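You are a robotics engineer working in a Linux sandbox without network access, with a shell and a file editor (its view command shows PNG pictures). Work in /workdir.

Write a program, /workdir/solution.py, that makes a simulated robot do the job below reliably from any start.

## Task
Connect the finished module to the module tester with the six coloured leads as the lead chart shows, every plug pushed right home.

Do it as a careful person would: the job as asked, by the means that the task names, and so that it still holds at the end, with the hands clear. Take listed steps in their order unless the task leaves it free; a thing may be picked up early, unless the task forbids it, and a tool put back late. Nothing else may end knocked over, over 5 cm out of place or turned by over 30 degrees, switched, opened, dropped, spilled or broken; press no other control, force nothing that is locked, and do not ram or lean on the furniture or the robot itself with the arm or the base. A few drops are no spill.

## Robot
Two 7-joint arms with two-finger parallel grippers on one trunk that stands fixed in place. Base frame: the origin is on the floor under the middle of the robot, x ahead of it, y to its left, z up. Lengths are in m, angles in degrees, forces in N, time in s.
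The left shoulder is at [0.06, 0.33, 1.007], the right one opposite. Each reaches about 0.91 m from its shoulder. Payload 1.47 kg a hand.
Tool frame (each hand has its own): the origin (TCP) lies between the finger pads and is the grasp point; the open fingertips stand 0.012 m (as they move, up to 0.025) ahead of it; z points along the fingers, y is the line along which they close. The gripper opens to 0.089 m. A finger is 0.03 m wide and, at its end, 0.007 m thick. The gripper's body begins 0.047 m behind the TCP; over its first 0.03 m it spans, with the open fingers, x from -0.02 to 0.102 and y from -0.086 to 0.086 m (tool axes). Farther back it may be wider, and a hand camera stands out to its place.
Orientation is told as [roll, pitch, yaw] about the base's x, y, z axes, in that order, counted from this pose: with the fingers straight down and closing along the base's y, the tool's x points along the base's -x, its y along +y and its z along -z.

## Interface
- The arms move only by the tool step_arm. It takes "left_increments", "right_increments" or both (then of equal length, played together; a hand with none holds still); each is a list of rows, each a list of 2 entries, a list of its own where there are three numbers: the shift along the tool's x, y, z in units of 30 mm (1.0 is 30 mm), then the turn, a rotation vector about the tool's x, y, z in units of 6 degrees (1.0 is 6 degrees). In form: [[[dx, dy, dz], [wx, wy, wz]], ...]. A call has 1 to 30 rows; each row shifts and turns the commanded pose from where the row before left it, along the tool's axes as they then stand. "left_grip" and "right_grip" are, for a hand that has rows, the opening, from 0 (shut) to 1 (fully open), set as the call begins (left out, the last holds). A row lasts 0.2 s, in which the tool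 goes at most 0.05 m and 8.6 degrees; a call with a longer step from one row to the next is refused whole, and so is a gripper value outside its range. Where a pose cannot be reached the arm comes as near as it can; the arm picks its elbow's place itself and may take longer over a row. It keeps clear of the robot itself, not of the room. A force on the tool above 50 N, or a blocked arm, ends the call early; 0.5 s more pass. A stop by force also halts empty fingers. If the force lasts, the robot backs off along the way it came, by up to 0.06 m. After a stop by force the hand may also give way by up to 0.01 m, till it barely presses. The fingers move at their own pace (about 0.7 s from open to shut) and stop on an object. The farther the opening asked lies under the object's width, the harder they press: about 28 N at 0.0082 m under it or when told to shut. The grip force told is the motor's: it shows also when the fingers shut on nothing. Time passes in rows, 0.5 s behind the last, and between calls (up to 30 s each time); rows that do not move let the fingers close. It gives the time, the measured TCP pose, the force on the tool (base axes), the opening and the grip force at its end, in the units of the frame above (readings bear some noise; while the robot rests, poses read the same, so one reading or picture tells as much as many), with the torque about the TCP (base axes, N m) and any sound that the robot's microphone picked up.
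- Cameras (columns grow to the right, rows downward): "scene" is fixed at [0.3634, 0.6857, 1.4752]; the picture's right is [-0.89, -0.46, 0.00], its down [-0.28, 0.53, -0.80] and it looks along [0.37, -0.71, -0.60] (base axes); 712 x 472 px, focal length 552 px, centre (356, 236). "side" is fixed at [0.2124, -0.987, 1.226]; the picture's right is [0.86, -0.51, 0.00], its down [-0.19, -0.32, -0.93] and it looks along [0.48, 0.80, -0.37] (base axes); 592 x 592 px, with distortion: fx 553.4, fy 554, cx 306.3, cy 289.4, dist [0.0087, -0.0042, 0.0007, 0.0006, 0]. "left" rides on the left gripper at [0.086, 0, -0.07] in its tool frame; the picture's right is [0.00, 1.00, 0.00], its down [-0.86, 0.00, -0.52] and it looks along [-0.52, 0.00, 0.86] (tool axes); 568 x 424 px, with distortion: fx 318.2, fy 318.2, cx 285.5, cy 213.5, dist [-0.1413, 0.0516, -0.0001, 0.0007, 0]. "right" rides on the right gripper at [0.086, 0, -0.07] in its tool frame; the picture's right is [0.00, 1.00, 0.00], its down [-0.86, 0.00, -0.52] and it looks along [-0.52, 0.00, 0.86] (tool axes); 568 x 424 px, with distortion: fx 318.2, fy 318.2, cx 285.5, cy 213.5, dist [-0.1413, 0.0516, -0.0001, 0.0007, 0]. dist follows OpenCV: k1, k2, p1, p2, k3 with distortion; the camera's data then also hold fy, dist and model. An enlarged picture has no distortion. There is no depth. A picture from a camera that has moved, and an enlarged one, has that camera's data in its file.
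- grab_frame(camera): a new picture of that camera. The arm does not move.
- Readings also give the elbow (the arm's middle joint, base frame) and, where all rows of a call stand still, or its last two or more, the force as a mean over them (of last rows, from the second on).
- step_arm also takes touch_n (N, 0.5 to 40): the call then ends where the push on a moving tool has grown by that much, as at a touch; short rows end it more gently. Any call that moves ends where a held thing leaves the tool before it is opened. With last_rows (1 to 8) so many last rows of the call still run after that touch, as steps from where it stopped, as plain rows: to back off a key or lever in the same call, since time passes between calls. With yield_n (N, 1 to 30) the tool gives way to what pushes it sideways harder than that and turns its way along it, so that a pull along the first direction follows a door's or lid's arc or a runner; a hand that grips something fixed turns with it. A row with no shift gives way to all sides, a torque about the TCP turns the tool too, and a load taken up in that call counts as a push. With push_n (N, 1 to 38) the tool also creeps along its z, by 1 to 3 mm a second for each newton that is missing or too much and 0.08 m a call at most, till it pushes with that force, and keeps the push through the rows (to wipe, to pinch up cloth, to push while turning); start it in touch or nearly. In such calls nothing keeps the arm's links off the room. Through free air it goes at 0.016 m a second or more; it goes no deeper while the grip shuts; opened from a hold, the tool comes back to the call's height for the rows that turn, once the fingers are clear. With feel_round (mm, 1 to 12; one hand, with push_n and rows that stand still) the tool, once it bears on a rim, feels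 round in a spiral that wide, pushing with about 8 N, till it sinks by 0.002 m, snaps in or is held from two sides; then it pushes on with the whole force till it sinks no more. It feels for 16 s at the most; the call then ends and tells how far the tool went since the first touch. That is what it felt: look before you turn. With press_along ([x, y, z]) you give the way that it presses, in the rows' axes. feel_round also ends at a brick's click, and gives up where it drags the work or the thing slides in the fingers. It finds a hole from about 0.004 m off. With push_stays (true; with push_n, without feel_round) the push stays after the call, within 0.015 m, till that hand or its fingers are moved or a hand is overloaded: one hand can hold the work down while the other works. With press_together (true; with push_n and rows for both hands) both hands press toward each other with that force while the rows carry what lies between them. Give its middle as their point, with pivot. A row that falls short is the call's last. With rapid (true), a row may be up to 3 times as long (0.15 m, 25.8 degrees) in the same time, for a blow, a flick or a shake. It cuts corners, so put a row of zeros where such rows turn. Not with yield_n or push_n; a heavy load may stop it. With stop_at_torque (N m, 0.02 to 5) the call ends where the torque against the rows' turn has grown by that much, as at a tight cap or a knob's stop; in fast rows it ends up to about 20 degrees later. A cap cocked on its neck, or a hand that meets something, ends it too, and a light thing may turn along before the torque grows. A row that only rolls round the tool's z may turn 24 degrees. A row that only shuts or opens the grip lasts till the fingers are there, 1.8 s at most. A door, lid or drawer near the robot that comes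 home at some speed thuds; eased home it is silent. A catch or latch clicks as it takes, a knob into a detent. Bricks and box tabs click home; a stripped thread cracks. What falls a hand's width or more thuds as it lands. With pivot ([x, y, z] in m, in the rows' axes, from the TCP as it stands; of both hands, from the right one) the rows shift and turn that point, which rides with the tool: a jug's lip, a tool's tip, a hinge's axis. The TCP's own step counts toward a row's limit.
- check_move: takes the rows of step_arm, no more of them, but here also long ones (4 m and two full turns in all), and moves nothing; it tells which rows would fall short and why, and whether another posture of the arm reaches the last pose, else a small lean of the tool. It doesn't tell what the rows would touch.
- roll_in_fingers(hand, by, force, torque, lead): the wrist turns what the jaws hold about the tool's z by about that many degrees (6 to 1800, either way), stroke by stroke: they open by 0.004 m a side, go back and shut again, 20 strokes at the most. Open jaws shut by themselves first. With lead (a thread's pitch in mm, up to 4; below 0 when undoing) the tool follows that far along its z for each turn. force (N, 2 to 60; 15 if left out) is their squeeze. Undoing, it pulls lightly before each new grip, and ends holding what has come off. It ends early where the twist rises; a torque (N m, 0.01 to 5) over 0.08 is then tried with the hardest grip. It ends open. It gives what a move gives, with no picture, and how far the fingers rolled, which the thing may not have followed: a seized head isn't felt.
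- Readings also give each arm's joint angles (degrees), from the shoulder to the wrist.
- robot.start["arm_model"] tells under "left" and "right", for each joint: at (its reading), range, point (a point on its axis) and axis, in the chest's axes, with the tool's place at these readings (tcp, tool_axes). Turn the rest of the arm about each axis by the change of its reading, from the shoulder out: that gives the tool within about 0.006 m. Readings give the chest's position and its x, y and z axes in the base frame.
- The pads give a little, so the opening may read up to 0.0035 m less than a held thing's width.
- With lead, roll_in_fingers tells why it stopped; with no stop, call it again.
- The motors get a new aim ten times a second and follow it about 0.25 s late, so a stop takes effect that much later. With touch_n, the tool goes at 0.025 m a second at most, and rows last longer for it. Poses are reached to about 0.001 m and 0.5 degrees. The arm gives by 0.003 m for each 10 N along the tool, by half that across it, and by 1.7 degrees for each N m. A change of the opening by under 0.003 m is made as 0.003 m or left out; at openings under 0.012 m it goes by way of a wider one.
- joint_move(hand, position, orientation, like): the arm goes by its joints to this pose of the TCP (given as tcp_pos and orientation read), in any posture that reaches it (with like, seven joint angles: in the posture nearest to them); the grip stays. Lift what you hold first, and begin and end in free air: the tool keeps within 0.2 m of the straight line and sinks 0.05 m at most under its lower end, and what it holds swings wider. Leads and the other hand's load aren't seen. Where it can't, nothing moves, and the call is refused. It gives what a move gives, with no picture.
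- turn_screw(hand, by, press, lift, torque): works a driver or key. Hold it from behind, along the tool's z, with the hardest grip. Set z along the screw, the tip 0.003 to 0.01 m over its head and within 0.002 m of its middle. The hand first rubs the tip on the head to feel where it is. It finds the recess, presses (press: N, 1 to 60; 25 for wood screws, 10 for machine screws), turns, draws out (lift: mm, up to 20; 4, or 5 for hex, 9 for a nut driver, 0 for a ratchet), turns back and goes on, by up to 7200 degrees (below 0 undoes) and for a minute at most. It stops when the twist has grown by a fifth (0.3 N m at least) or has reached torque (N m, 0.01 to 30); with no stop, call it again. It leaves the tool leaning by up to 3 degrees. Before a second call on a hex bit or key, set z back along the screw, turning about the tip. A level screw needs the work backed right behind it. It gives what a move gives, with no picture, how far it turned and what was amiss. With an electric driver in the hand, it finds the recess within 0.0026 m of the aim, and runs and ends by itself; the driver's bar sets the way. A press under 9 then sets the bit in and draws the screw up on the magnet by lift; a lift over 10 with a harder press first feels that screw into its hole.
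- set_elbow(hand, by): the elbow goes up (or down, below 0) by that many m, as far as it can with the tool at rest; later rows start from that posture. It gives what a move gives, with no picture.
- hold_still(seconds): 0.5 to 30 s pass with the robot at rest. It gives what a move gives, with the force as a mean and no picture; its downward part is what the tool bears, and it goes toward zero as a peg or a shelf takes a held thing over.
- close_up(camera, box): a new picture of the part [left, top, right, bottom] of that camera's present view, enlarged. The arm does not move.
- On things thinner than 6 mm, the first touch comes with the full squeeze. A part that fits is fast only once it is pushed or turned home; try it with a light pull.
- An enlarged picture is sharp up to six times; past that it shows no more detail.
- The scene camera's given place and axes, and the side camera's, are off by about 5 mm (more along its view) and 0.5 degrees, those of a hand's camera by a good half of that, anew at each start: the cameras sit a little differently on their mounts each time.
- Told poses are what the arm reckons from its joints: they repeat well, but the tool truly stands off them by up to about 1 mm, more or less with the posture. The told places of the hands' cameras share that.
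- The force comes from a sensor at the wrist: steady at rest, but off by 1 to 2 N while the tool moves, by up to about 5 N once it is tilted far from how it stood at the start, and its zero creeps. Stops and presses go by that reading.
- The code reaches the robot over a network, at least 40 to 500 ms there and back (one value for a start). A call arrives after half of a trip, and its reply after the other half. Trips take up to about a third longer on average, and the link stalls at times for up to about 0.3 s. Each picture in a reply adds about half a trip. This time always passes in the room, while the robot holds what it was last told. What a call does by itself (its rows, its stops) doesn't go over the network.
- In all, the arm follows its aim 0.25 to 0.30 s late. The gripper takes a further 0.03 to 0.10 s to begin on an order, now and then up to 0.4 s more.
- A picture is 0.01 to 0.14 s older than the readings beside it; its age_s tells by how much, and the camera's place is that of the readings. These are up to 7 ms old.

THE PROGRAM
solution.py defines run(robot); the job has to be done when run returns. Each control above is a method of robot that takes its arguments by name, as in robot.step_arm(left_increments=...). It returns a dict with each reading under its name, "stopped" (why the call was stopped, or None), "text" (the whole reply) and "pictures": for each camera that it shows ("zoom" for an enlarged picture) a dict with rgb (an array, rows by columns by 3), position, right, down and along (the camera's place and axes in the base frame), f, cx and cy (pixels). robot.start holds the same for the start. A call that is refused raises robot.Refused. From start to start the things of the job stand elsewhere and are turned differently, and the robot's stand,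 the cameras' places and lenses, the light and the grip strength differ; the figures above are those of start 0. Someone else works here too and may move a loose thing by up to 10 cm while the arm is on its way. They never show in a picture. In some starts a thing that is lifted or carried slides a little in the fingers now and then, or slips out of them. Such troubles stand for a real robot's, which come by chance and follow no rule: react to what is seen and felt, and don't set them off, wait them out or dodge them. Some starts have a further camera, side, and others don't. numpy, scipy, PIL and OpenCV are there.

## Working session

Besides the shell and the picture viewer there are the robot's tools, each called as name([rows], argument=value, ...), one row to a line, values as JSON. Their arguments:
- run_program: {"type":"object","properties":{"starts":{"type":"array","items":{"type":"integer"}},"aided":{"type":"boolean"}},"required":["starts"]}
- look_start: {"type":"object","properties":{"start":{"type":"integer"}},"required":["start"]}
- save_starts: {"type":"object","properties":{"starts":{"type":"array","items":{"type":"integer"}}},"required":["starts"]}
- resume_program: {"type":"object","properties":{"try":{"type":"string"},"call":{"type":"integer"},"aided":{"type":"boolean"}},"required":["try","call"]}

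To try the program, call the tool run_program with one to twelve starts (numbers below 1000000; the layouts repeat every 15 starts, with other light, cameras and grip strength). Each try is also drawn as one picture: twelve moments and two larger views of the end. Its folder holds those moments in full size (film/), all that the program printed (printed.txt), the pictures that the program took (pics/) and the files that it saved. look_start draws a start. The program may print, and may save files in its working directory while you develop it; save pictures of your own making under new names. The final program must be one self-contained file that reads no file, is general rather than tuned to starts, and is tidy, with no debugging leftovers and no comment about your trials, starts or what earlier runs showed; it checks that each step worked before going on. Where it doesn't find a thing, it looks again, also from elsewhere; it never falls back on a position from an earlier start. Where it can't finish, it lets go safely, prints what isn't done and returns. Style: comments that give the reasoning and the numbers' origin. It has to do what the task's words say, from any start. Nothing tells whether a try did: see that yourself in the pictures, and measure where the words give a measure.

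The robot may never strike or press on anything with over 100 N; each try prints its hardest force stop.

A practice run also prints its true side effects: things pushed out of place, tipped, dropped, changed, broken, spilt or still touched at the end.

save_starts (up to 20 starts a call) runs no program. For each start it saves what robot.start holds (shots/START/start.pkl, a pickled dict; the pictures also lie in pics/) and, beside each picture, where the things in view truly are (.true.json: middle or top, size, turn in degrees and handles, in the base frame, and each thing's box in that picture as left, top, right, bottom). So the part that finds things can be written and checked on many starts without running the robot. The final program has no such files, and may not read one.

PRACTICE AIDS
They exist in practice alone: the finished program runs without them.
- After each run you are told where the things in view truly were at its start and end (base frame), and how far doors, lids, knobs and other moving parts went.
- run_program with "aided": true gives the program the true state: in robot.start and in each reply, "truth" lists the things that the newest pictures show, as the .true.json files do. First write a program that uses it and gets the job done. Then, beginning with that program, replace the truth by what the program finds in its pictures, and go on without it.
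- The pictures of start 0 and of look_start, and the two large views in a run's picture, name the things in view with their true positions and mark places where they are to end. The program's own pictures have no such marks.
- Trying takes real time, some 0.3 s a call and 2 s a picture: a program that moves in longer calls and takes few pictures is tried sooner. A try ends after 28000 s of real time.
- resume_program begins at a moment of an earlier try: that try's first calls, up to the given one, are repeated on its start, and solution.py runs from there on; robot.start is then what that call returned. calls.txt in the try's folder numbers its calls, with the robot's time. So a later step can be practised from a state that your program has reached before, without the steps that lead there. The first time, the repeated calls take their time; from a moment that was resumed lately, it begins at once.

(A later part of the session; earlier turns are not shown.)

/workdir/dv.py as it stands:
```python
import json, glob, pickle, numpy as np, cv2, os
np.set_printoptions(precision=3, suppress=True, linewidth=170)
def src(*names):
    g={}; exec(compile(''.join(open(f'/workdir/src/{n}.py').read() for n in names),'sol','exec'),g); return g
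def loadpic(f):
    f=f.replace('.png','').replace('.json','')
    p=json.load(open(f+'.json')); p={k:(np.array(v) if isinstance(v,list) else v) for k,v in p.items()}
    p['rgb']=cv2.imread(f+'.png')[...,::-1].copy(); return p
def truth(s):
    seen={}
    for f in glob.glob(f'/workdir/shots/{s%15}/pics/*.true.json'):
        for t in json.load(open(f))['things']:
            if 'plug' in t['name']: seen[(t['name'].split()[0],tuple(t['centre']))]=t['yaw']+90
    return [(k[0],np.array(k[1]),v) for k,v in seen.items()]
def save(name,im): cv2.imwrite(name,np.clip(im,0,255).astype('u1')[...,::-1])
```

```bash
cd /workdir && cat src/c_plugs.py && cat src/z_debug.py
```

```text
# ---------------------------------------------------------------- seeing the plugs

# Tint (log red/green, log blue/green) of the leads, counted from the bench's brown so that a
# camera's colour cast drops out. Black and white share the tint of grey.
TINTS = {"blue": (-0.65, 0.79), "green": (-0.86, -0.35), "yellow": (0.03, -1.2), "red": (0.85, 0.12)}
GREY_TINT = (-0.14, 0.18)

# The plug's three convex parts, each as (place along the axis, radius): cone, body and pin.
PLUG_PARTS = (((-0.025, 0.0028), (-0.015, 0.0042)),
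              ((-0.015, 0.0064), (-0.0141, 0.0074), (0.0145, 0.0074), (0.015, 0.0069)),
              ((0.015, 0.002), (0.028, 0.002), (0.030, 0.0014), (PIN_TIP, 0.0004)))


def ramp(value, low, high):
    return np.clip((value - low) / (high - low), 0, 1)


def tint_and_light(rgb):
    logs = np.log(rgb + 5)
    return logs[..., [0, 2]] - logs[..., 1:2], logs.mean(-1)


def colour_maps(view):
    """For the bench and for each lead colour, how much each pixel looks like it (0 to 1)."""
    tint, light = tint_and_light(cv2.GaussianBlur(view.rgb, (0, 0), 0.8))
    calm = tint_and_light(cv2.GaussianBlur(view.rgb, (0, 0), 1.5))[0] - view.bench_tint
    tint = tint - view.bench_tint
    maps = {"bench": ramp(np.linalg.norm(calm, axis=-1), 0.15, 0.09)}
    for colour, own in TINTS.items():
        share = tint @ own / np.dot(own, own)
        aside = np.abs(tint @ (own[1], -own[0])) / np.dot(own, own)
        least = 0.4 if colour == "blue" else 0.25          # grey lies a quarter of the way to blue
        maps[colour] = ramp(share, least, least + 0.3) * ramp(aside / np.maximum(share, 0.01), 0.55, 0.35)
    # A shadow keeps the bench's tint, so it is not taken for black; light is judged against the bench nearby.
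    weight = np.float32(maps["bench"]) + 1e-3
    size = (int(view.focal[0] / 5),) * 2                   # about 50 mm of the bench, enlarged or not
    lit, share = (cv2.blur(cv2.blur(image, size), size) for image in (weight * light, weight))
    light = light - lit / share
    grey = ramp(np.linalg.norm(calm - GREY_TINT, axis=-1), 0.20, 0.12)
    maps["black"] = grey * ramp(light, 0.1, -0.1)
    maps["white"] = grey * ramp(light, 0.1, 0.3)
    maps["dark"] = ramp(light, -0.35, -0.55)               # a black cord is too thin to show its tint from afar
    return {name: np.float32(image) for name, image in maps.items()}


class Plug:
    """A plug: the middle of its body, and the yaw and the rise (degrees) of the way its pin points."""

    def __init__(self, colour, centre, yaw, rise=0.0):
        self.colour, self.centre, self.yaw, self.rise = colour, np.asarray(centre), yaw, rise
        self.axes = Rotation.from_euler("ZY", [yaw, -rise], degrees=True).as_matrix()
        self.along = self.axes[:, 0]
        self.tip = self.centre + PIN_TIP * self.along
        self.trust = 1.6         # what a plug that is clearly seen gets
        self.fresh = True        # nothing has been moved since it was seen

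    def moved(self, by):
        """Shifted along, across and up its own axes, and turned in yaw and rise."""
        return Plug(self.colour, self.centre + self.axes @ by[:3], self.yaw + by[3], self.rise + by[4])

    def is_near(self, other, distance):
        return np.linalg.norm(self.centre - other.centre) < distance

    def place(self, points):
        return self.centre + points @ self.axes.T


def outline(view, plug):
    """Points on the plug's outline in this view (in the plug's axes), and their outward normals in pixels."""
    angles = np.linspace(0, 2 * np.pi, 32, endpoint=False)
    hulls = []
    for part in PLUG_PARTS:
        points = np.vstack([np.column_stack([np.full(32, s), r * np.cos(angles), r * np.sin(angles)])
                            for s, r in part])
        pixels = np.float32(view.project(plug.place(points)))
        order = cv2.convexHull(pixels, returnPoints=False)[:, 0]
        hulls.append((points[order], pixels[order]))
    rim, normals, parts = [], [], []
    for part, (points, pixels) in enumerate(hulls):
        others = [other for _, other in hulls if other is not pixels]
        for a, b, p, q in zip(points, np.roll(points, -1, 0), pixels, np.roll(pixels, -1, 0)):
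            normal = np.array([q[1] - p[1], p[0] - q[0]]) / np.linalg.norm(q - p)
            normal *= np.sign(normal @ (p - pixels.mean(0)))
            count = max(1, round(np.linalg.norm(b - a) / 0.0015))
            for share in (np.arange(count) + 0.5) / count:
                at = (p + share * (q - p)).tolist()
                if all(cv2.pointPolygonTest(other, at, True) < -2 for other in others):
                    rim.append(a + share * (b - a))
                    normals.append(normal)
                    parts.append(part)
    return np.array(rim), np.array(normals), np.array(parts)


def contrast(view, pixels, normals):
    """How much the colour changes across these pixels."""
    inside, outside = (view.sample(pixels + side * normals, view.soft) for side in (-2, 2))
    return np.linalg.norm(inside - outside, axis=-1) / 2


def slide_plug(view, plug, alongs, acrosses):
    """Of all these shifts of the plug, the one whose outline meets most edges.

    The long sides look much the same at any shift, so the parts of the outline that face along
    the plug count most: the shoulders, the front and the pin's tip.
    """
    ahead = view.project(plug.tip) - view.project(plug.centre)
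    shifts = np.array([(along, across, 0.0) for along in alongs for across in acrosses]) @ plug.axes.T
    rim, normals, _ = outline(view, plug)
    weights = np.abs(normals @ ahead) / np.linalg.norm(ahead) + 0.2
    pixels = view.project(plug.place(rim) + shifts[:, None])
    scores = np.sqrt(np.minimum(contrast(view, pixels, normals), 1.5)) @ weights
    return Plug(plug.colour, plug.centre + shifts[scores.argmax()], plug.yaw, plug.rise)


def find_edges(view, plug, span):
    """Seek the true edge within span (m) of each point of the plug's outline.

    A wide search follows the map of the plug's own colour, which other things' edges cannot
    mislead; the last, narrow one takes the sharpest change of any colour, and includes the pin.
    """
    rim, normals, parts = outline(view, plug)
    scale = view.focal[0] / ((plug.centre - view.at) @ view.axes[:, 2])      # pixels a metre
    steps = np.linspace(-span, span, 41)
    pixels = view.project(plug.place(rim))
    lines = pixels[:, None] + steps[:, None] * scale * normals[:, None]
    if span > 0.0012:
        gap, own = max(0.0006 * scale, 1.0) * normals[:, None], view.colours[plug.colour]
        strength = (view.sample(lines - gap, own) - view.sample(lines + gap, own)) * (parts < 2)[:, None]
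    else:
        strength = contrast(view, lines, normals[:, None])
    best = np.argmax(strength * (1 - 0.4 * (steps / span) ** 2), axis=1)
    each = np.arange(len(rim))
    weights = ramp(strength[each, best], 0.2, 0.6) * (best > 0) * (best < 40)
    return rim, normals / scale, lines[each, best], weights


def fit_plug(views, guess, spread, rough=True):
    """Fit the plug's outline to one or more pictures, from a rough guess or from within 1 mm.

    spread is how far off the guess may be: along, across, up (m), yaw and rise (degrees).
    Gives the plug and the share of its outline that lies on a true edge.
    """
    spread, change = np.array(spread), np.zeros(5)
    for span in (0.007, 0.005, 0.003, 0.002) * rough + (0.0009, 0.0009):
        edges = [find_edges(view, guess.moved(change * spread), span) for view in views]
        weights = np.concatenate([each[3] for each in edges])

        def misses(x):
            plug = guess.moved(x * spread)
            return np.concatenate([((view.project(plug.place(rim)) - found) * normals).sum(1)
                                   for view, (rim, normals, found, _) in zip(views, edges)])

        def misfit(x):
            # Neighbouring points err together, hence the halved weight; stray edges count ever less.
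            error = misses(x) / (span / 4)
            return np.r_[0.5 * weights * np.sign(error) * np.sqrt(np.log1p(error ** 2)), x]

        change = least_squares(misfit, change, max_nfev=12).x
    on_edge = (weights > 0.3) & (np.abs(misses(change)) < 0.0004)
    return guess.moved(change * spread), on_edge.mean()


def place_plug(views, expected, rough_plugs):
    """The best fit to close pictures, from several guesses: a cord may hold a plug's tail up or draw it down."""
    guesses = [p for p in rough_plugs if p.is_near(expected, 0.03)] or [expected]
    # A shiny pin and a cord can look alike, so where two looks disagree on the way round, try both.
    guesses += [Plug(p.colour, p.centre, p.yaw + 180) for p in guesses if p.along @ expected.along < 0]
    fits = []
    for guess, (rise, raised) in product(guesses, ((0, 0), (-18, 0.005), (14, 0.002))):
        ray = (views[-1].at - guess.centre) / (views[-1].at - guess.centre)[2]
        guess = Plug(guess.colour, guess.centre + raised * ray, guess.yaw, rise)
        fits.append(fit_plug(views, guess, (0.005, 0.004, 0.002 * len(views), 10, 4 * len(views))))
    return max(fits, key=lambda fit: fit[1] - 0.002 * abs(fit[0].rise))


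def place_held_plug(view, expected):
    """The best fit to a plug between the fingers, where it can only have slid or tipped.

    A plug that tips forward hides its pin and so fits rather well by chance: in doubt, not tipped.
    """
    fits = []
    for rise in range(-12, 13, 4):
        guess = slide_plug(view, expected.moved(np.array([0, 0, 0, 0, rise])),
                           np.arange(-0.008, 0.008, 0.0003), np.linspace(-0.0015, 0.0015, 7))
        fits.append(fit_plug([view], guess, (0.002, 0.0007, 0.001, 0.7, 3), rough=False))
    return max(fits, key=lambda fit: fit[1] - 0.012 * abs(fit[0].rise - expected.rise))


def filling(view, plug):
    """How much of the plug's body shows its colour."""
    along, across = np.meshgrid(np.linspace(-0.012, 0.012, 9), np.linspace(-0.004, 0.004, 5))
    inside = np.stack([along, across, 0 * along], -1)
    return view.sample(view.project(plug.place(inside)), view.colours[plug.colour]).mean()


def patches(angle, *rectangles):
    """A kernel that averages over rectangles (from, to along; from, to across; mm) turned by angle."""
    x, y = np.mgrid[-46:47, -46:47]
    along, across = x * np.cos(angle) + y * np.sin(angle), y * np.cos(angle) - x * np.sin(angle)
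    kernel = sum((a <= along) & (along <= b) & (c <= across) & (across <= d) for a, b, c, d in rectangles)
    return np.float32(kernel / kernel.sum())


class BenchMap:
    """A picture redrawn as the bench seen from above, at the height of middle."""

    def __init__(self, view, hidden, middle, half_size):
        steps = np.arange(-half_size, half_size, CELL)
        self.points = middle + np.stack([*np.meshgrid(steps, steps, indexing="ij"), np.zeros([len(steps)] * 2)], -1)
        pixels = view.project(self.points)
        # Beyond 60 degrees from straight down a plug is too far drawn out to be told by its shape.
        steep = np.linalg.norm(self.points - view.at, axis=-1) < 2 * (view.at[2] - middle[2])
        self.seen = view.sample(pixels, np.float32(~hidden)) * steep
        # The grey floor and the bench's metal rim would pass for black and white: keep to the brown top.
        top = np.uint8(cv2.blur(view.sample(pixels, view.colours["bench"]) * self.seen, (9, 9)) > 0.8)
        if top.any():
            cv2.fillConvexPoly(top, cv2.convexHull(cv2.findNonZero(top)), 1)
        self.maps = {name: view.sample(pixels, image) * self.seen * (1 if name in TINTS or name == "bench" else top)
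                     for name, image in view.colours.items()}

    def least_along(self, image, plug, first, last):
        """The least value of a map under a stretch of the plug's axis; 0 beyond the map's rim."""
        cells = (plug.centre + np.outer(np.linspace(first, last, 5), plug.along) - self.points[0, 0]) / CELL
        return cv2.remap(image, np.float32(cells[None, :, 1::-1]), None, cv2.INTER_NEAREST).min()

    def shows(self, plug):
        """Whether the whole of the plug's place, and the start of its cord, is in view."""
        return self.least_along(self.seen, plug, -0.035, 0.02) > 0.5

    def room_for(self, colour):
        """A map of the distance to the nearest lead of another colour; 0 where the bench is not in view."""
        dark = self.maps["dark"] * (colour != "black") * (cv2.dilate(self.maps[colour], np.ones((5, 5))) < 0.4)
        others = np.uint8(np.max([dark, *(self.maps[other] for other in CHART if other != colour)], axis=0) > 0.4)
        others = cv2.morphologyEx(others, cv2.MORPH_OPEN, np.ones((2, 2), np.uint8))       # specks of grain
        return np.float32(cv2.distanceTransform(1 - others, cv2.DIST_L2, 3) * CELL * (self.seen > 0.5))

    def plugs(self, colour):
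        """The plugs of one colour that lie here, each with its score; a clear one gets about 1.1.

        A plug is a patch of its colour as large as the body, with bench about it, that ends
        bluntly on the pin's side and runs on as a cord on the other.
        """
        own = self.maps[colour]
        solid = cv2.blur(own, (9, 9)) > 0.6                # cords are too thin to pass this
        cut = np.pad(np.stack([own, self.maps["bench"], self.seen]), ((0, 0), (46, 46), (46, 46)))
        solid &= cv2.blur(self.maps["bench"], (51, 51)) > 0.2
        rows, columns = np.nonzero(solid[::2, ::2])
        if len(rows) == 0:
            return []
        windows = np.lib.stride_tricks.sliding_window_view(cut, (93, 93), (1, 2))
        scores = []
        for first in range(0, len(rows), 200):
            near = windows[:, 2 * rows[first:first + 200], 2 * columns[first:first + 200]].reshape(3, -1, 93 * 93)
            (body, left, right, nose, cord), (*_, bench), (shown, *_) = (
                np.moveaxis((layer @ kernels).reshape(len(layer), 36, -1), -1, 0)
                for layer, kernels in zip(near, (PLUG_KERNELS, BENCH_KERNELS, SEEN_KERNELS)))
            score = body - 0.3 * (left + right) - 0.7 * nose + 0.4 * np.minimum(cord, 0.4)
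            scores.append(score * (body > 0.55) * (bench > 0.3) * (shown > 0.85))
        scores = np.vstack(scores)
        found = []
        for k in np.argsort(-scores.max(1)):
            centre = self.points[2 * rows[k], 2 * columns[k]]
            if scores[k].max() < 0.7:
                break
            if all(abs((centre - p.centre) @ p.axes[:, 1]) > 0.014 or abs((centre - p.centre) @ p.along) > 0.048
                   for _, p in found):
                found.append((scores[k].max(), Plug(colour, centre, wrap(10.0 * scores[k].argmax()))))
        return found

    def lies_over(self, upper, lower):
        """The area (cells) in which one lead's cord fills a gap in the other's."""
        top, under = (np.uint8(self.maps[colour] > 0.4) for colour in (upper, lower))
        bridged = cv2.morphologyEx(under, cv2.MORPH_CLOSE, np.uint8(disc(7, 7, 1) > 0.5))
        return int((bridged & top & ~under).sum())


def kernels(*zones):
    """For each of 36 yaws, one flat averaging kernel a zone."""
    return np.column_stack([patches(np.radians(10 * k), *zone).ravel() for k in range(36) for zone in zones])


PLUG_KERNELS = kernels([(-14, 14, -6, 6)], [(-14, 14, 11, 16)], [(-14, 14, -16, -11)],
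                       [(21, 30, -8, -4), (21, 30, 4, 8), (36, 44, -4, 4)], [(-44, -20, -4, 4)])
BENCH_KERNELS = kernels([(-25, 25, 12, 22), (-25, 25, -22, -12)])
SEEN_KERNELS = kernels([(-30, 25, -8, 8)])


DEBUG = True
import os, time, re, pickle
np.set_printoptions(precision=3, suppress=True, linewidth=200)
_n = [0]; _truth = [None]
def start_debug(robot):
    class Spy:
        def __init__(s, f): s.f = f
        def __call__(s, **k):
            r = s.f(**k)
            if r.get('truth') is not None and r.get('pictures'): _truth[0] = r['truth']
            if 'heard:' in r['text'] and 'push_n' not in k: log('  NOTE heard', re.search(r'heard: (.*)', r['text']).group(1), r['clock'])
            return r
    for n in ('grab_frame', 'close_up', 'step_arm'):
        try: setattr(robot, n, Spy(getattr(robot, n)))
        except Exception as e: log('nospy', e)
def true_of(plug):
    t = _truth[0]
    if not t: return None
    if isinstance(t, dict): t = t.get('things', [])
    c = [x for x in t if x['name'] == plug.colour + ' test plug']
    if not c: return None
    x = min(c, key=lambda x: np.linalg.norm(np.array(x['centre']) - plug.centre))
    return x if np.linalg.norm(np.array(x['centre']) - plug.centre) < 0.04 else None
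def true(plug):
    x = true_of(plug)
    if x is None: return ''
    return f"TRUE {((np.array(x['centre']) - plug.centre - 0.003 * plug.along) @ plug.axes * 1000).round(1)} {round(wrap(x['yaw'] + 90 - plug.yaw))} tilt {x.get('tilt')} vs {round(plug.rise)}"
def log(*a):
    with open('log.txt', 'a') as f: print(*a, file=f)
def extra(reply):
    t = reply['text']; m = re.search(r'first touch: (\[.*?\])', t); h = re.search(r'heard: (.*)', t); s = reply['stopped'] or ''
    return (f"went {m.group(1)} " if m else '') + f"heard {h and h.group(1)} " + ('' if 'it sank and bears' in s else s)
def draw(views, plug, name, expected=None, more=None):
    _n[0] += 1; ims = []
    if expected is not None:
        keep = ('at', 'axes', 'focal', 'centre', 'dist', 'bench_tint')
        pickle.dump(([{**{k: getattr(v, k) for k in keep}, 'rgb': v.rgb.astype('u1')} for v in views], expected.__dict__, [p.__dict__ for p in more or []], true_of(plug)), open(f'd{_n[0]:03d}_{name}_{plug.colour}.pkl', 'wb'))
    for view in views:
        im = view.rgb.astype('u1').copy()
        for u in view.project(plug.place(outline(view, plug)[0])):
            cv2.circle(im, tuple(int(round(c)) for c in u), 1, (255, 0, 255), -1)
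        cv2.putText(im, str(_n[0]), (5, 30), 0, 1, (255, 255, 0), 2)
        ims.append(cv2.resize(im, (im.shape[1] * 424 // im.shape[0], 424)))
    im = np.hstack([i[:, i.shape[1] // 4:-i.shape[1] // 4] for i in ims]) if len(ims) > 1 else ims[0]
    cv2.putText(im, str(_n[0]), (5, 30), 0, 1, (255, 255, 0), 2)
    cv2.imwrite(f'd{_n[0]:03d}_{name}_{plug.colour}.jpg', im[..., ::-1])
    log(f'  [d{_n[0]}]')
```

```bash
cd /workdir && cat lay3.py t15.py t16.py at.py top.py; ls; ls runs
```

```text
from dv import *
import sys
globals().update(src('a_base','b_boxes','c_plugs'))
tiles=[]
for s in map(int,sys.argv[1:]):
    d=[x for x in (f'runs/007_start{s}',f'runs/006_start{s}') if os.path.exists(x+'/cal.pkl')][0]
    boxes,offs=pickle.load(open(d+'/cal.pkl','rb')); B={k:Box(k,*v) for k,v in boxes.items()}
    y0=B['module'].middle[1]-0.13
    X,Y=np.meshgrid(np.arange(.96,.46,-.0012),y0+np.arange(.56,-.56,-.0012),indexing='ij'); top=np.zeros(X.shape+(3,)); wt=np.zeros(X.shape)
    for h in ('left','right'):
        for k,f in enumerate(sorted(glob.glob(f'{d}/pics/*{h}.png'))[-3:]):
            v=View(loadpic(f),offs[h]); hid=np.zeros(v.rgb.shape[:2],'u1'); hid[235:,20:185]=1; hid[235:,395:560]=1
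            P=np.stack([X,Y,X*0+.744],-1); u=v.project(P); w=v.sample(u,np.float32(hid==0))/np.linalg.norm(P-v.at,axis=-1)
            top[w>wt]=v.sample(u)[w>wt]; wt=np.maximum(w,wt)
    im=top[:416,:930].astype('u1').copy(); cv2.putText(im,str(s),(5,25),0,.9,(255,255,0),2); tiles.append(im)
tiles+=[tiles[0]*0]*(len(tiles)%2)
save('v/m.png',np.vstack([np.hstack(tiles[i:i+2]) for i in range(0,len(tiles),2)]))
# dry run of the first hand-over of each side lead: which grip and place are chosen
from dv import *
import time,importlib,solution as S
globals().update({k:getattr(S,k) for k in dir(S) if not k.startswith('__')})
class R: start=pickle.load(open('shots/0/start.pkl','rb'))
L=pickle.load(open('layouts.pkl','rb'))
class Stop(Exception): pass
class Cords:
    def room_for(s,c): return None
    def least_along(s,room,place,a,b): return 0.03
for s in sorted(L):
    out=[]; done=['white','black']
    for c in ('green','yellow','blue','red'):
        job=Job(R); st=job.station=Station(*[Box(k,*v) for k,v in L[s][0].items()])
        st.seated={(d,k) for d in done for k in KINDS}
        job.loose={k:[Plug(k,*p) for p in ps] if k not in done else [] for k,ps in L[s][1].items()}
        job.cords=Cords(); job.look_down=lambda *a:None; job.give_room=lambda *a:None; job.tell=lambda *a:None
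        for a in job.arms: a.can_follow=lambda p:True
        def pick(g,goal): out.append(f"{c} {g.arm.name[0]}{g.hold}{'B' if g.backward else 'F'}{g.tilt}/{g.lean}->{(goal.centre-st.gap)[:2].round(2)}"); raise Stop
        job.pick_up=pick; t0=time.time()
        try: job.advance(c)
        except Stop: out[-1]+=f' {time.time()-t0:.0f}s'
        except Trouble as e: out.append(f'{c} {e}')
        done.append(c)
    print(s,' | '.join(out))
from dv import *
from at import shots
import sys
globals().update(src('a_base','b_boxes','c_plugs','d_plan'))
L=pickle.load(open('layouts.pkl','rb'))
class A:
    def read(s,w): return 0.089
def maps_for(d,s,files,offs=None):
    st=Station(*[Box(k,*v) for k,v in L[s][0].items()]); out=[]
    for f in files:
        pic=loadpic(f); h='left' if 'left' in f else 'right'; side=1 if h=='left' else -1
        v=View(pic,offs[h] if offs else np.zeros(6))
        x,y=np.meshgrid(np.arange(.53,.64,.004),st.gap[1]+side*np.arange(.1,.45,.004)); u=v.project(np.stack([x,y,x*0+.74],-1)); ok=(u[...,0]>0)&(u[...,0]<567)&(u[...,1]>0)&(u[...,1]<235)
        if ok.sum()<50: continue
        v.bench_tint=np.median(tint_and_light(v.sample(u))[0][ok],0)
        a=A(); a.aim=np.array([0,0,5,0,0,0.]); hid=st.hidden(v,a); hid[235:,20:185]=1; hid[235:,395:560]=1
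        out.append((side,v,BenchMap(v,hid,np.array([st.gap[0]-.03,st.gap[1]+side*.33,st.top+PLUG_RADIUS]),0.2)))
    return st,out
if __name__=='__main__':
  tiles=[]
  for s in range(15):
    d=[x for x in (f'runs/007_start{s}',f'runs/006_start{s}') if os.path.exists(x+'/cal.pkl')][0]
    offs=pickle.load(open(d+'/cal.pkl','rb'))[1]
    st,ms=maps_for(d,s,[f for h in ('left','right') for f in sorted(glob.glob(f'{d}/pics/*{h}.png'))[-3:]],offs)
    for side in (1,-1):
        m=max((m for sd,v,m in ms if sd==side),key=lambda m:m.seen[60:200,100:300].sum())
        tint=np.max([m.maps[c] for c in TINTS],0)
        im=np.dstack([m.maps['white'],tint,np.maximum(m.maps['dark'],m.maps['black'])])*255+40*m.seen[...,None]
        im=np.clip(im,0,255).astype('u1')[::-1,::-1][100:].copy(); cv2.putText(im,str(s),(5,25),0,.9,(255,255,0),2); tiles.append(im[:300,50:350])
  save('v/m.png',np.vstack([np.hstack(tiles[i:i+6]) for i in range(0,30,6)]))
import sys,glob,json,os
from mont import mont
# usage: at.py cols scale dir:t ... : the last whole (not enlarged) picture up to each time; dir alone lists the times
def shots(d):
    calls=[l.split() for l in open(d+'/calls.txt')]
    sh=[(float(c[1]),c[3]) for c in calls if c[3] in('grab_frame','close_up')]
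    files=sorted((f for f in glob.glob(d+'/pics/*.png') if not os.path.basename(f).startswith('000')),key=lambda f:int(os.path.basename(f).split('_')[0]))
    return [(t,f) for (t,k),f in zip(sh,files) if k=='grab_frame']
if __name__=='__main__':
    if len(sys.argv)==2: print([round(t) for t,f in shots(sys.argv[1])]); sys.exit()
    fs=[]
    for a in sys.argv[3:]:
        d,ts=a.split(':')
        for t in ts.split(','): fs.append([f for tt,f in shots('runs/'+d) if tt<=float(t)+.6][-1])
    mont(fs,'v/m.png',int(sys.argv[1]),float(sys.argv[2]))
from dv import *
from at import shots
import sys
globals().update(src('a_base','b_boxes','c_plugs','d_plan'))
L=pickle.load(open('layouts.pkl','rb'))
tiles=[]
for a in sys.argv[2:]:
    d,ts=a.split(':'); s=int(d.split('start')[1])%15
    st=Station(*[Box(k,*v) for k,v in L[s][0].items()])
    for t in ts.split(','):
        f=[f for tt,f in shots('runs/'+d) if tt<=float(t)+.6][-1]; v=View(loadpic(f),np.zeros(6))
        X,Y=np.meshgrid(st.gap[0]+np.arange(.05,-.25,-.0008),st.gap[1]+np.arange(.36,-.36,-.0008),indexing='ij')
        im=v.sample(v.project(np.stack([X,Y,X*0+.755],-1))).astype('u1').copy()
        px=lambda p:(int((st.gap[1]+.36-p[1])/.0008),int((st.gap[0]+.05-p[0])/.0008))
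        for b in st.boxes.values():
            for k in b.sockets:
                for back in (0,.05,.1,.15): cv2.circle(im,px(k-back*b.inward),2,(0,255,255),-1)
        cv2.putText(im,f'{d} {t}',(5,20),0,.6,(255,255,0),1); tiles.append(im)
c=int(sys.argv[1]); tiles+=[tiles[0]*0]*(-len(tiles)%c)
save('v/m.png',np.vstack([np.hstack(tiles[i:i+c]) for i in range(0,len(tiles),c)]))
at.py
dev.py
dv.py
lay.py
lay2.py
lay3.py
lay4.py
layouts.pkl
lg.py
lib0.py
mk.sh
mont.py
old
pics
runs
shots
solution.py
src
start0
t1.py
t10.py
t11.py
t12.py
t13.py
t14.py
t15.py
t16.py
t2.py
t3.py
t4.py
t5.py
t6.py
t7.py
t8.py
t9.py
top.py
v
002_start0
003_start0
004_start0
005_start0
006_start0
006_start11
006_start2
006_start5
006_start8
006_start9
007_start0
007_start1
007_start10
007_start12
007_start13
007_start14
007_start3
007_start4
007_start6
007_start7
008_start1
008_start4
009_start1
009_start2
009_start4
010_start4
011_start4
012_start4
013_start17
013_start19
014_start19
015_start13
015_start4
015_start6
016_start6
017_start13
018_start23
019_start8
```

```bash
cd /workdir && python lay3.py 0 2 5 7 8 3
```

```text
(no output)
```

View /workdir/v/m.png

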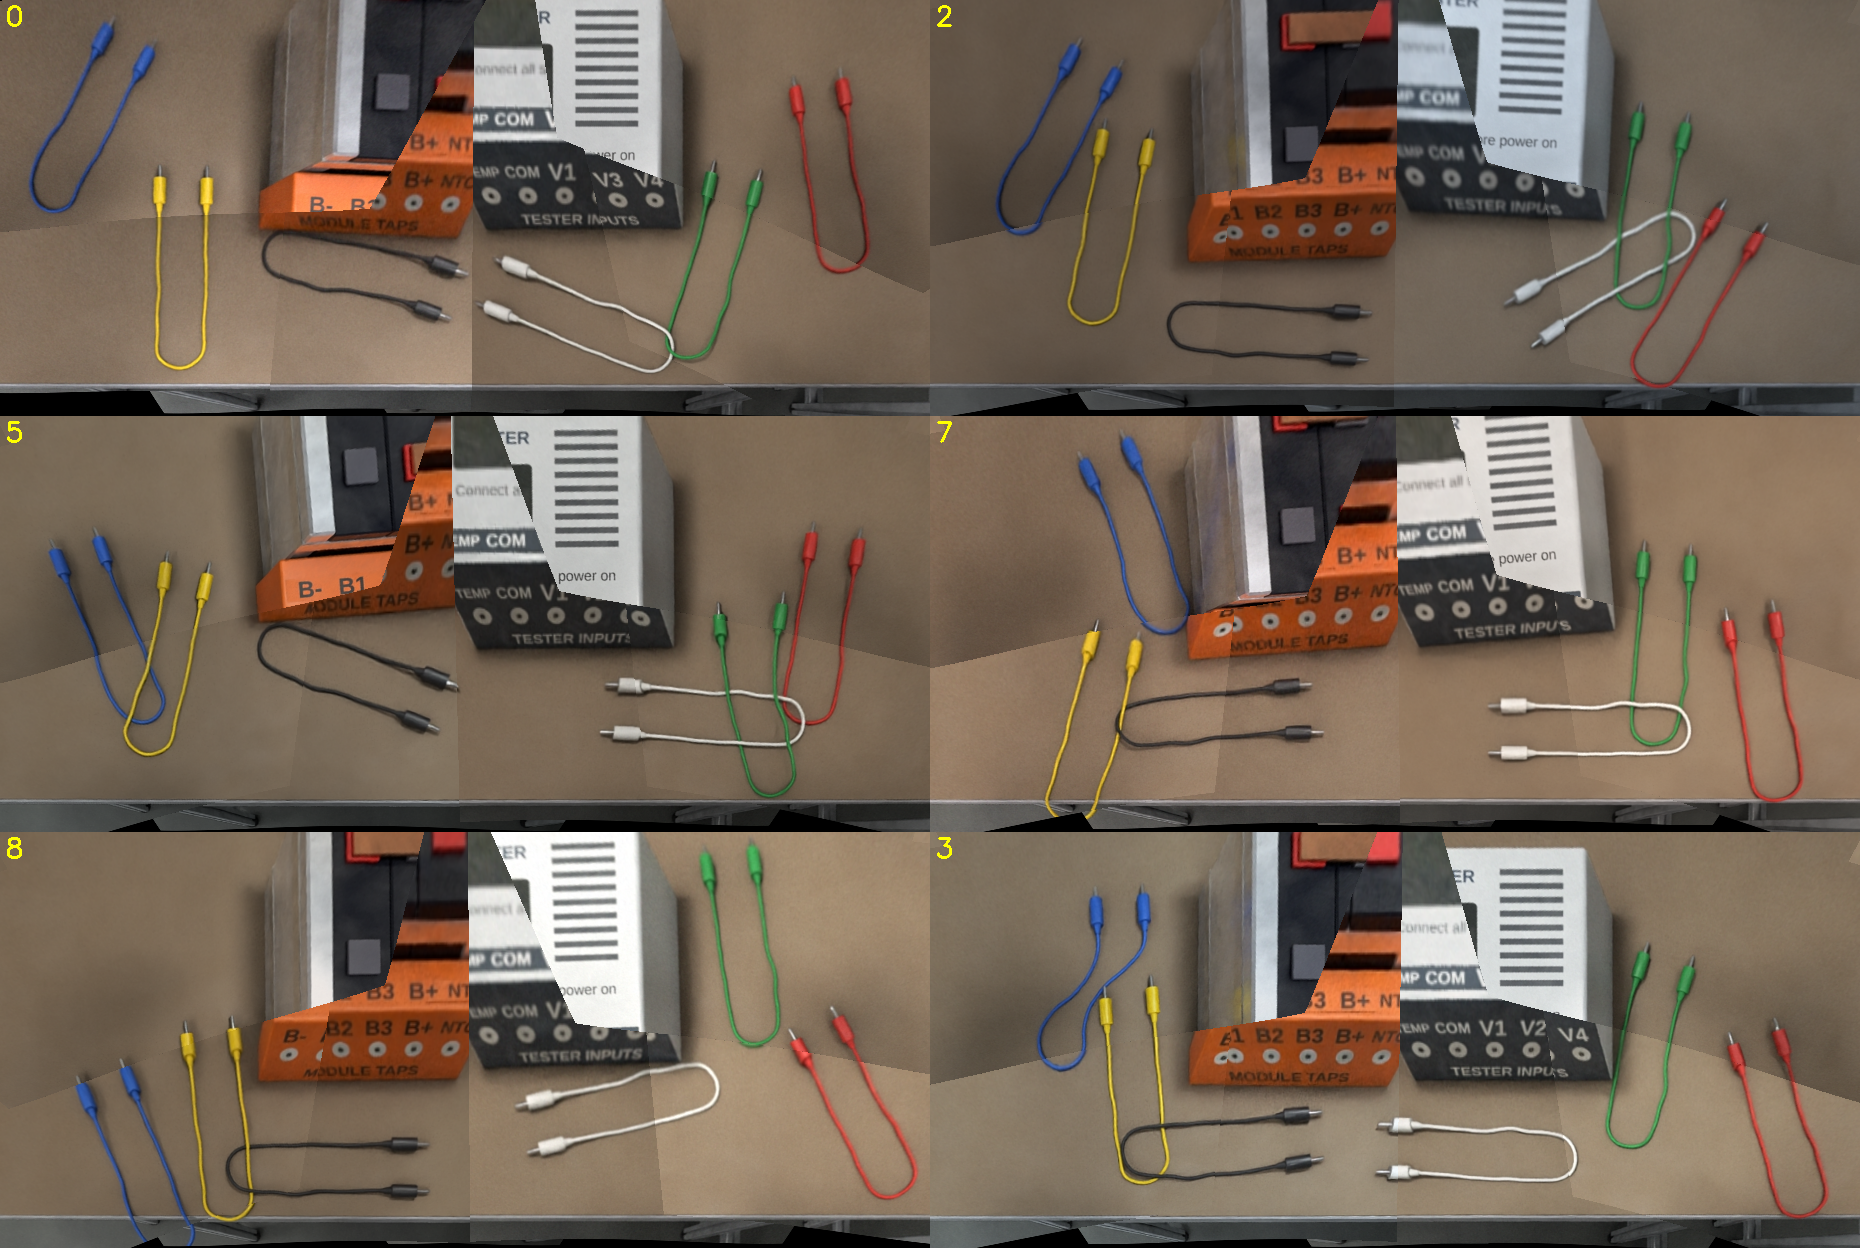

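```bash
cd /workdir && ls runs/019_start8 runs/019_start8/film | head -70; cat runs/019_start8/log.txt | tail -20; nproc; python - <<'E'
import cv2,numpy as np,glob
fs=sorted(glob.glob('runs/019_start8/h_*.jpg'))
ims=[cv2.imread(f) for f in fs]
print(ims[0].shape)
ims=[cv2.resize(i[60:472,0:460],None,fx=.85,fy=.85) for i in ims]
cv2.imwrite('v/m.png',np.vstack([np.hstack(ims[:5]),np.hstack(ims[5:10])]))
E
```

```text
runs/019_start8:
calls.txt
d001_hover_yellow.jpg
d001_hover_yellow.pkl
film
film.png
h_0.jpg
h_1.jpg
h_2.jpg
h_3.jpg
h_4.jpg
h_5.jpg
h_6.jpg
h_7.jpg
h_8.jpg
h_9.jpg
log.txt
pics
printed.txt
solution.py

runs/019_start8/film:
00_0s.png
01_20s.png
02_37s.png
03_49s.png
04_68s.png
05_91s.png
06_110s.png
07_134s.png
08_148s.png
09_157s.png
10_176s.png
11_204s.png
  seen red [ 0.707 -0.321  0.747] -141 0.76 0.46 TRUE [ 6.6 -0.7 -0.4] 169 tilt 90 vs 0
  hover 2 q 0.86 moved [-1.197 -0.858 -0.495] 1 rise 0.3 z 6.9 TRUE [0.7 1.3 0.3] 0 tilt 90 vs 0
  [d1]
  took: short 0.8 0.0147
0 [  0.63    0.407   0.955 179.85  -29.8    -0.087] [0.2, -0.2, -0.6] 0.0147
1 [  0.627   0.406   1.052 179.887 -45.2     0.211] [0.0, 0.0, -0.6] 0.0147
2 [  0.626   0.406   1.131 179.976 -49.9    -0.064] [0.1, 0.0, -0.5] 0.0147
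3 [  0.626   0.406   1.192 180.053 -50.     -0.129] [0.0, 0.0, -0.8] 0.0147
4 [  0.626   0.406   1.25  179.976 -49.9    -0.064] [0.0, 0.2, -0.8] 0.0147
5 [  0.625   0.406   1.151 179.976 -49.9    -0.064] [-0.2, 0.3, 0.0] 0.0147
6 [  0.627   0.406   1.052 179.929 -45.3     0.07 ] [0.1, 0.3, -0.1] 0.0147
7 [  0.711   0.406   0.956 179.9   -30.      0.   ] [-0.1, -0.2, -0.3] 0.0147
8 [  0.72    0.407   0.833 180.1    -0.2     0.1  ] [0.1, 0.0, -0.3] 0.0147
  laid -0.7 True
9 [  0.719   0.407   0.824 180.099   0.2    -0.4  ] [0.1, -0.3, -0.6] 0.0243
  seen blue [0.64  0.526 0.747] 21 1.16 1.0 TRUE [-0.2  1.  -0.3] 1 tilt 90 vs 1
  seen blue [0.659 0.475 0.747] 20 1.16 1.0 TRUE [0.2 1.1 0.7] 1 tilt 90 vs 1
  seen yellow [0.736 0.463 0.747] 25 1.16 0.98 TRUE [-0.3  1.1  0.7] 0 tilt 90 vs 2
  seen yellow [0.723 0.407 0.747] -13 1.16 0.98 TRUE [-0.4  1.1  0.7] 1 tilt 89 vs 2
  seen yellow [0.657 0.426 0.747] -8 0.77 0.6 
2
(472, 712, 3)
```

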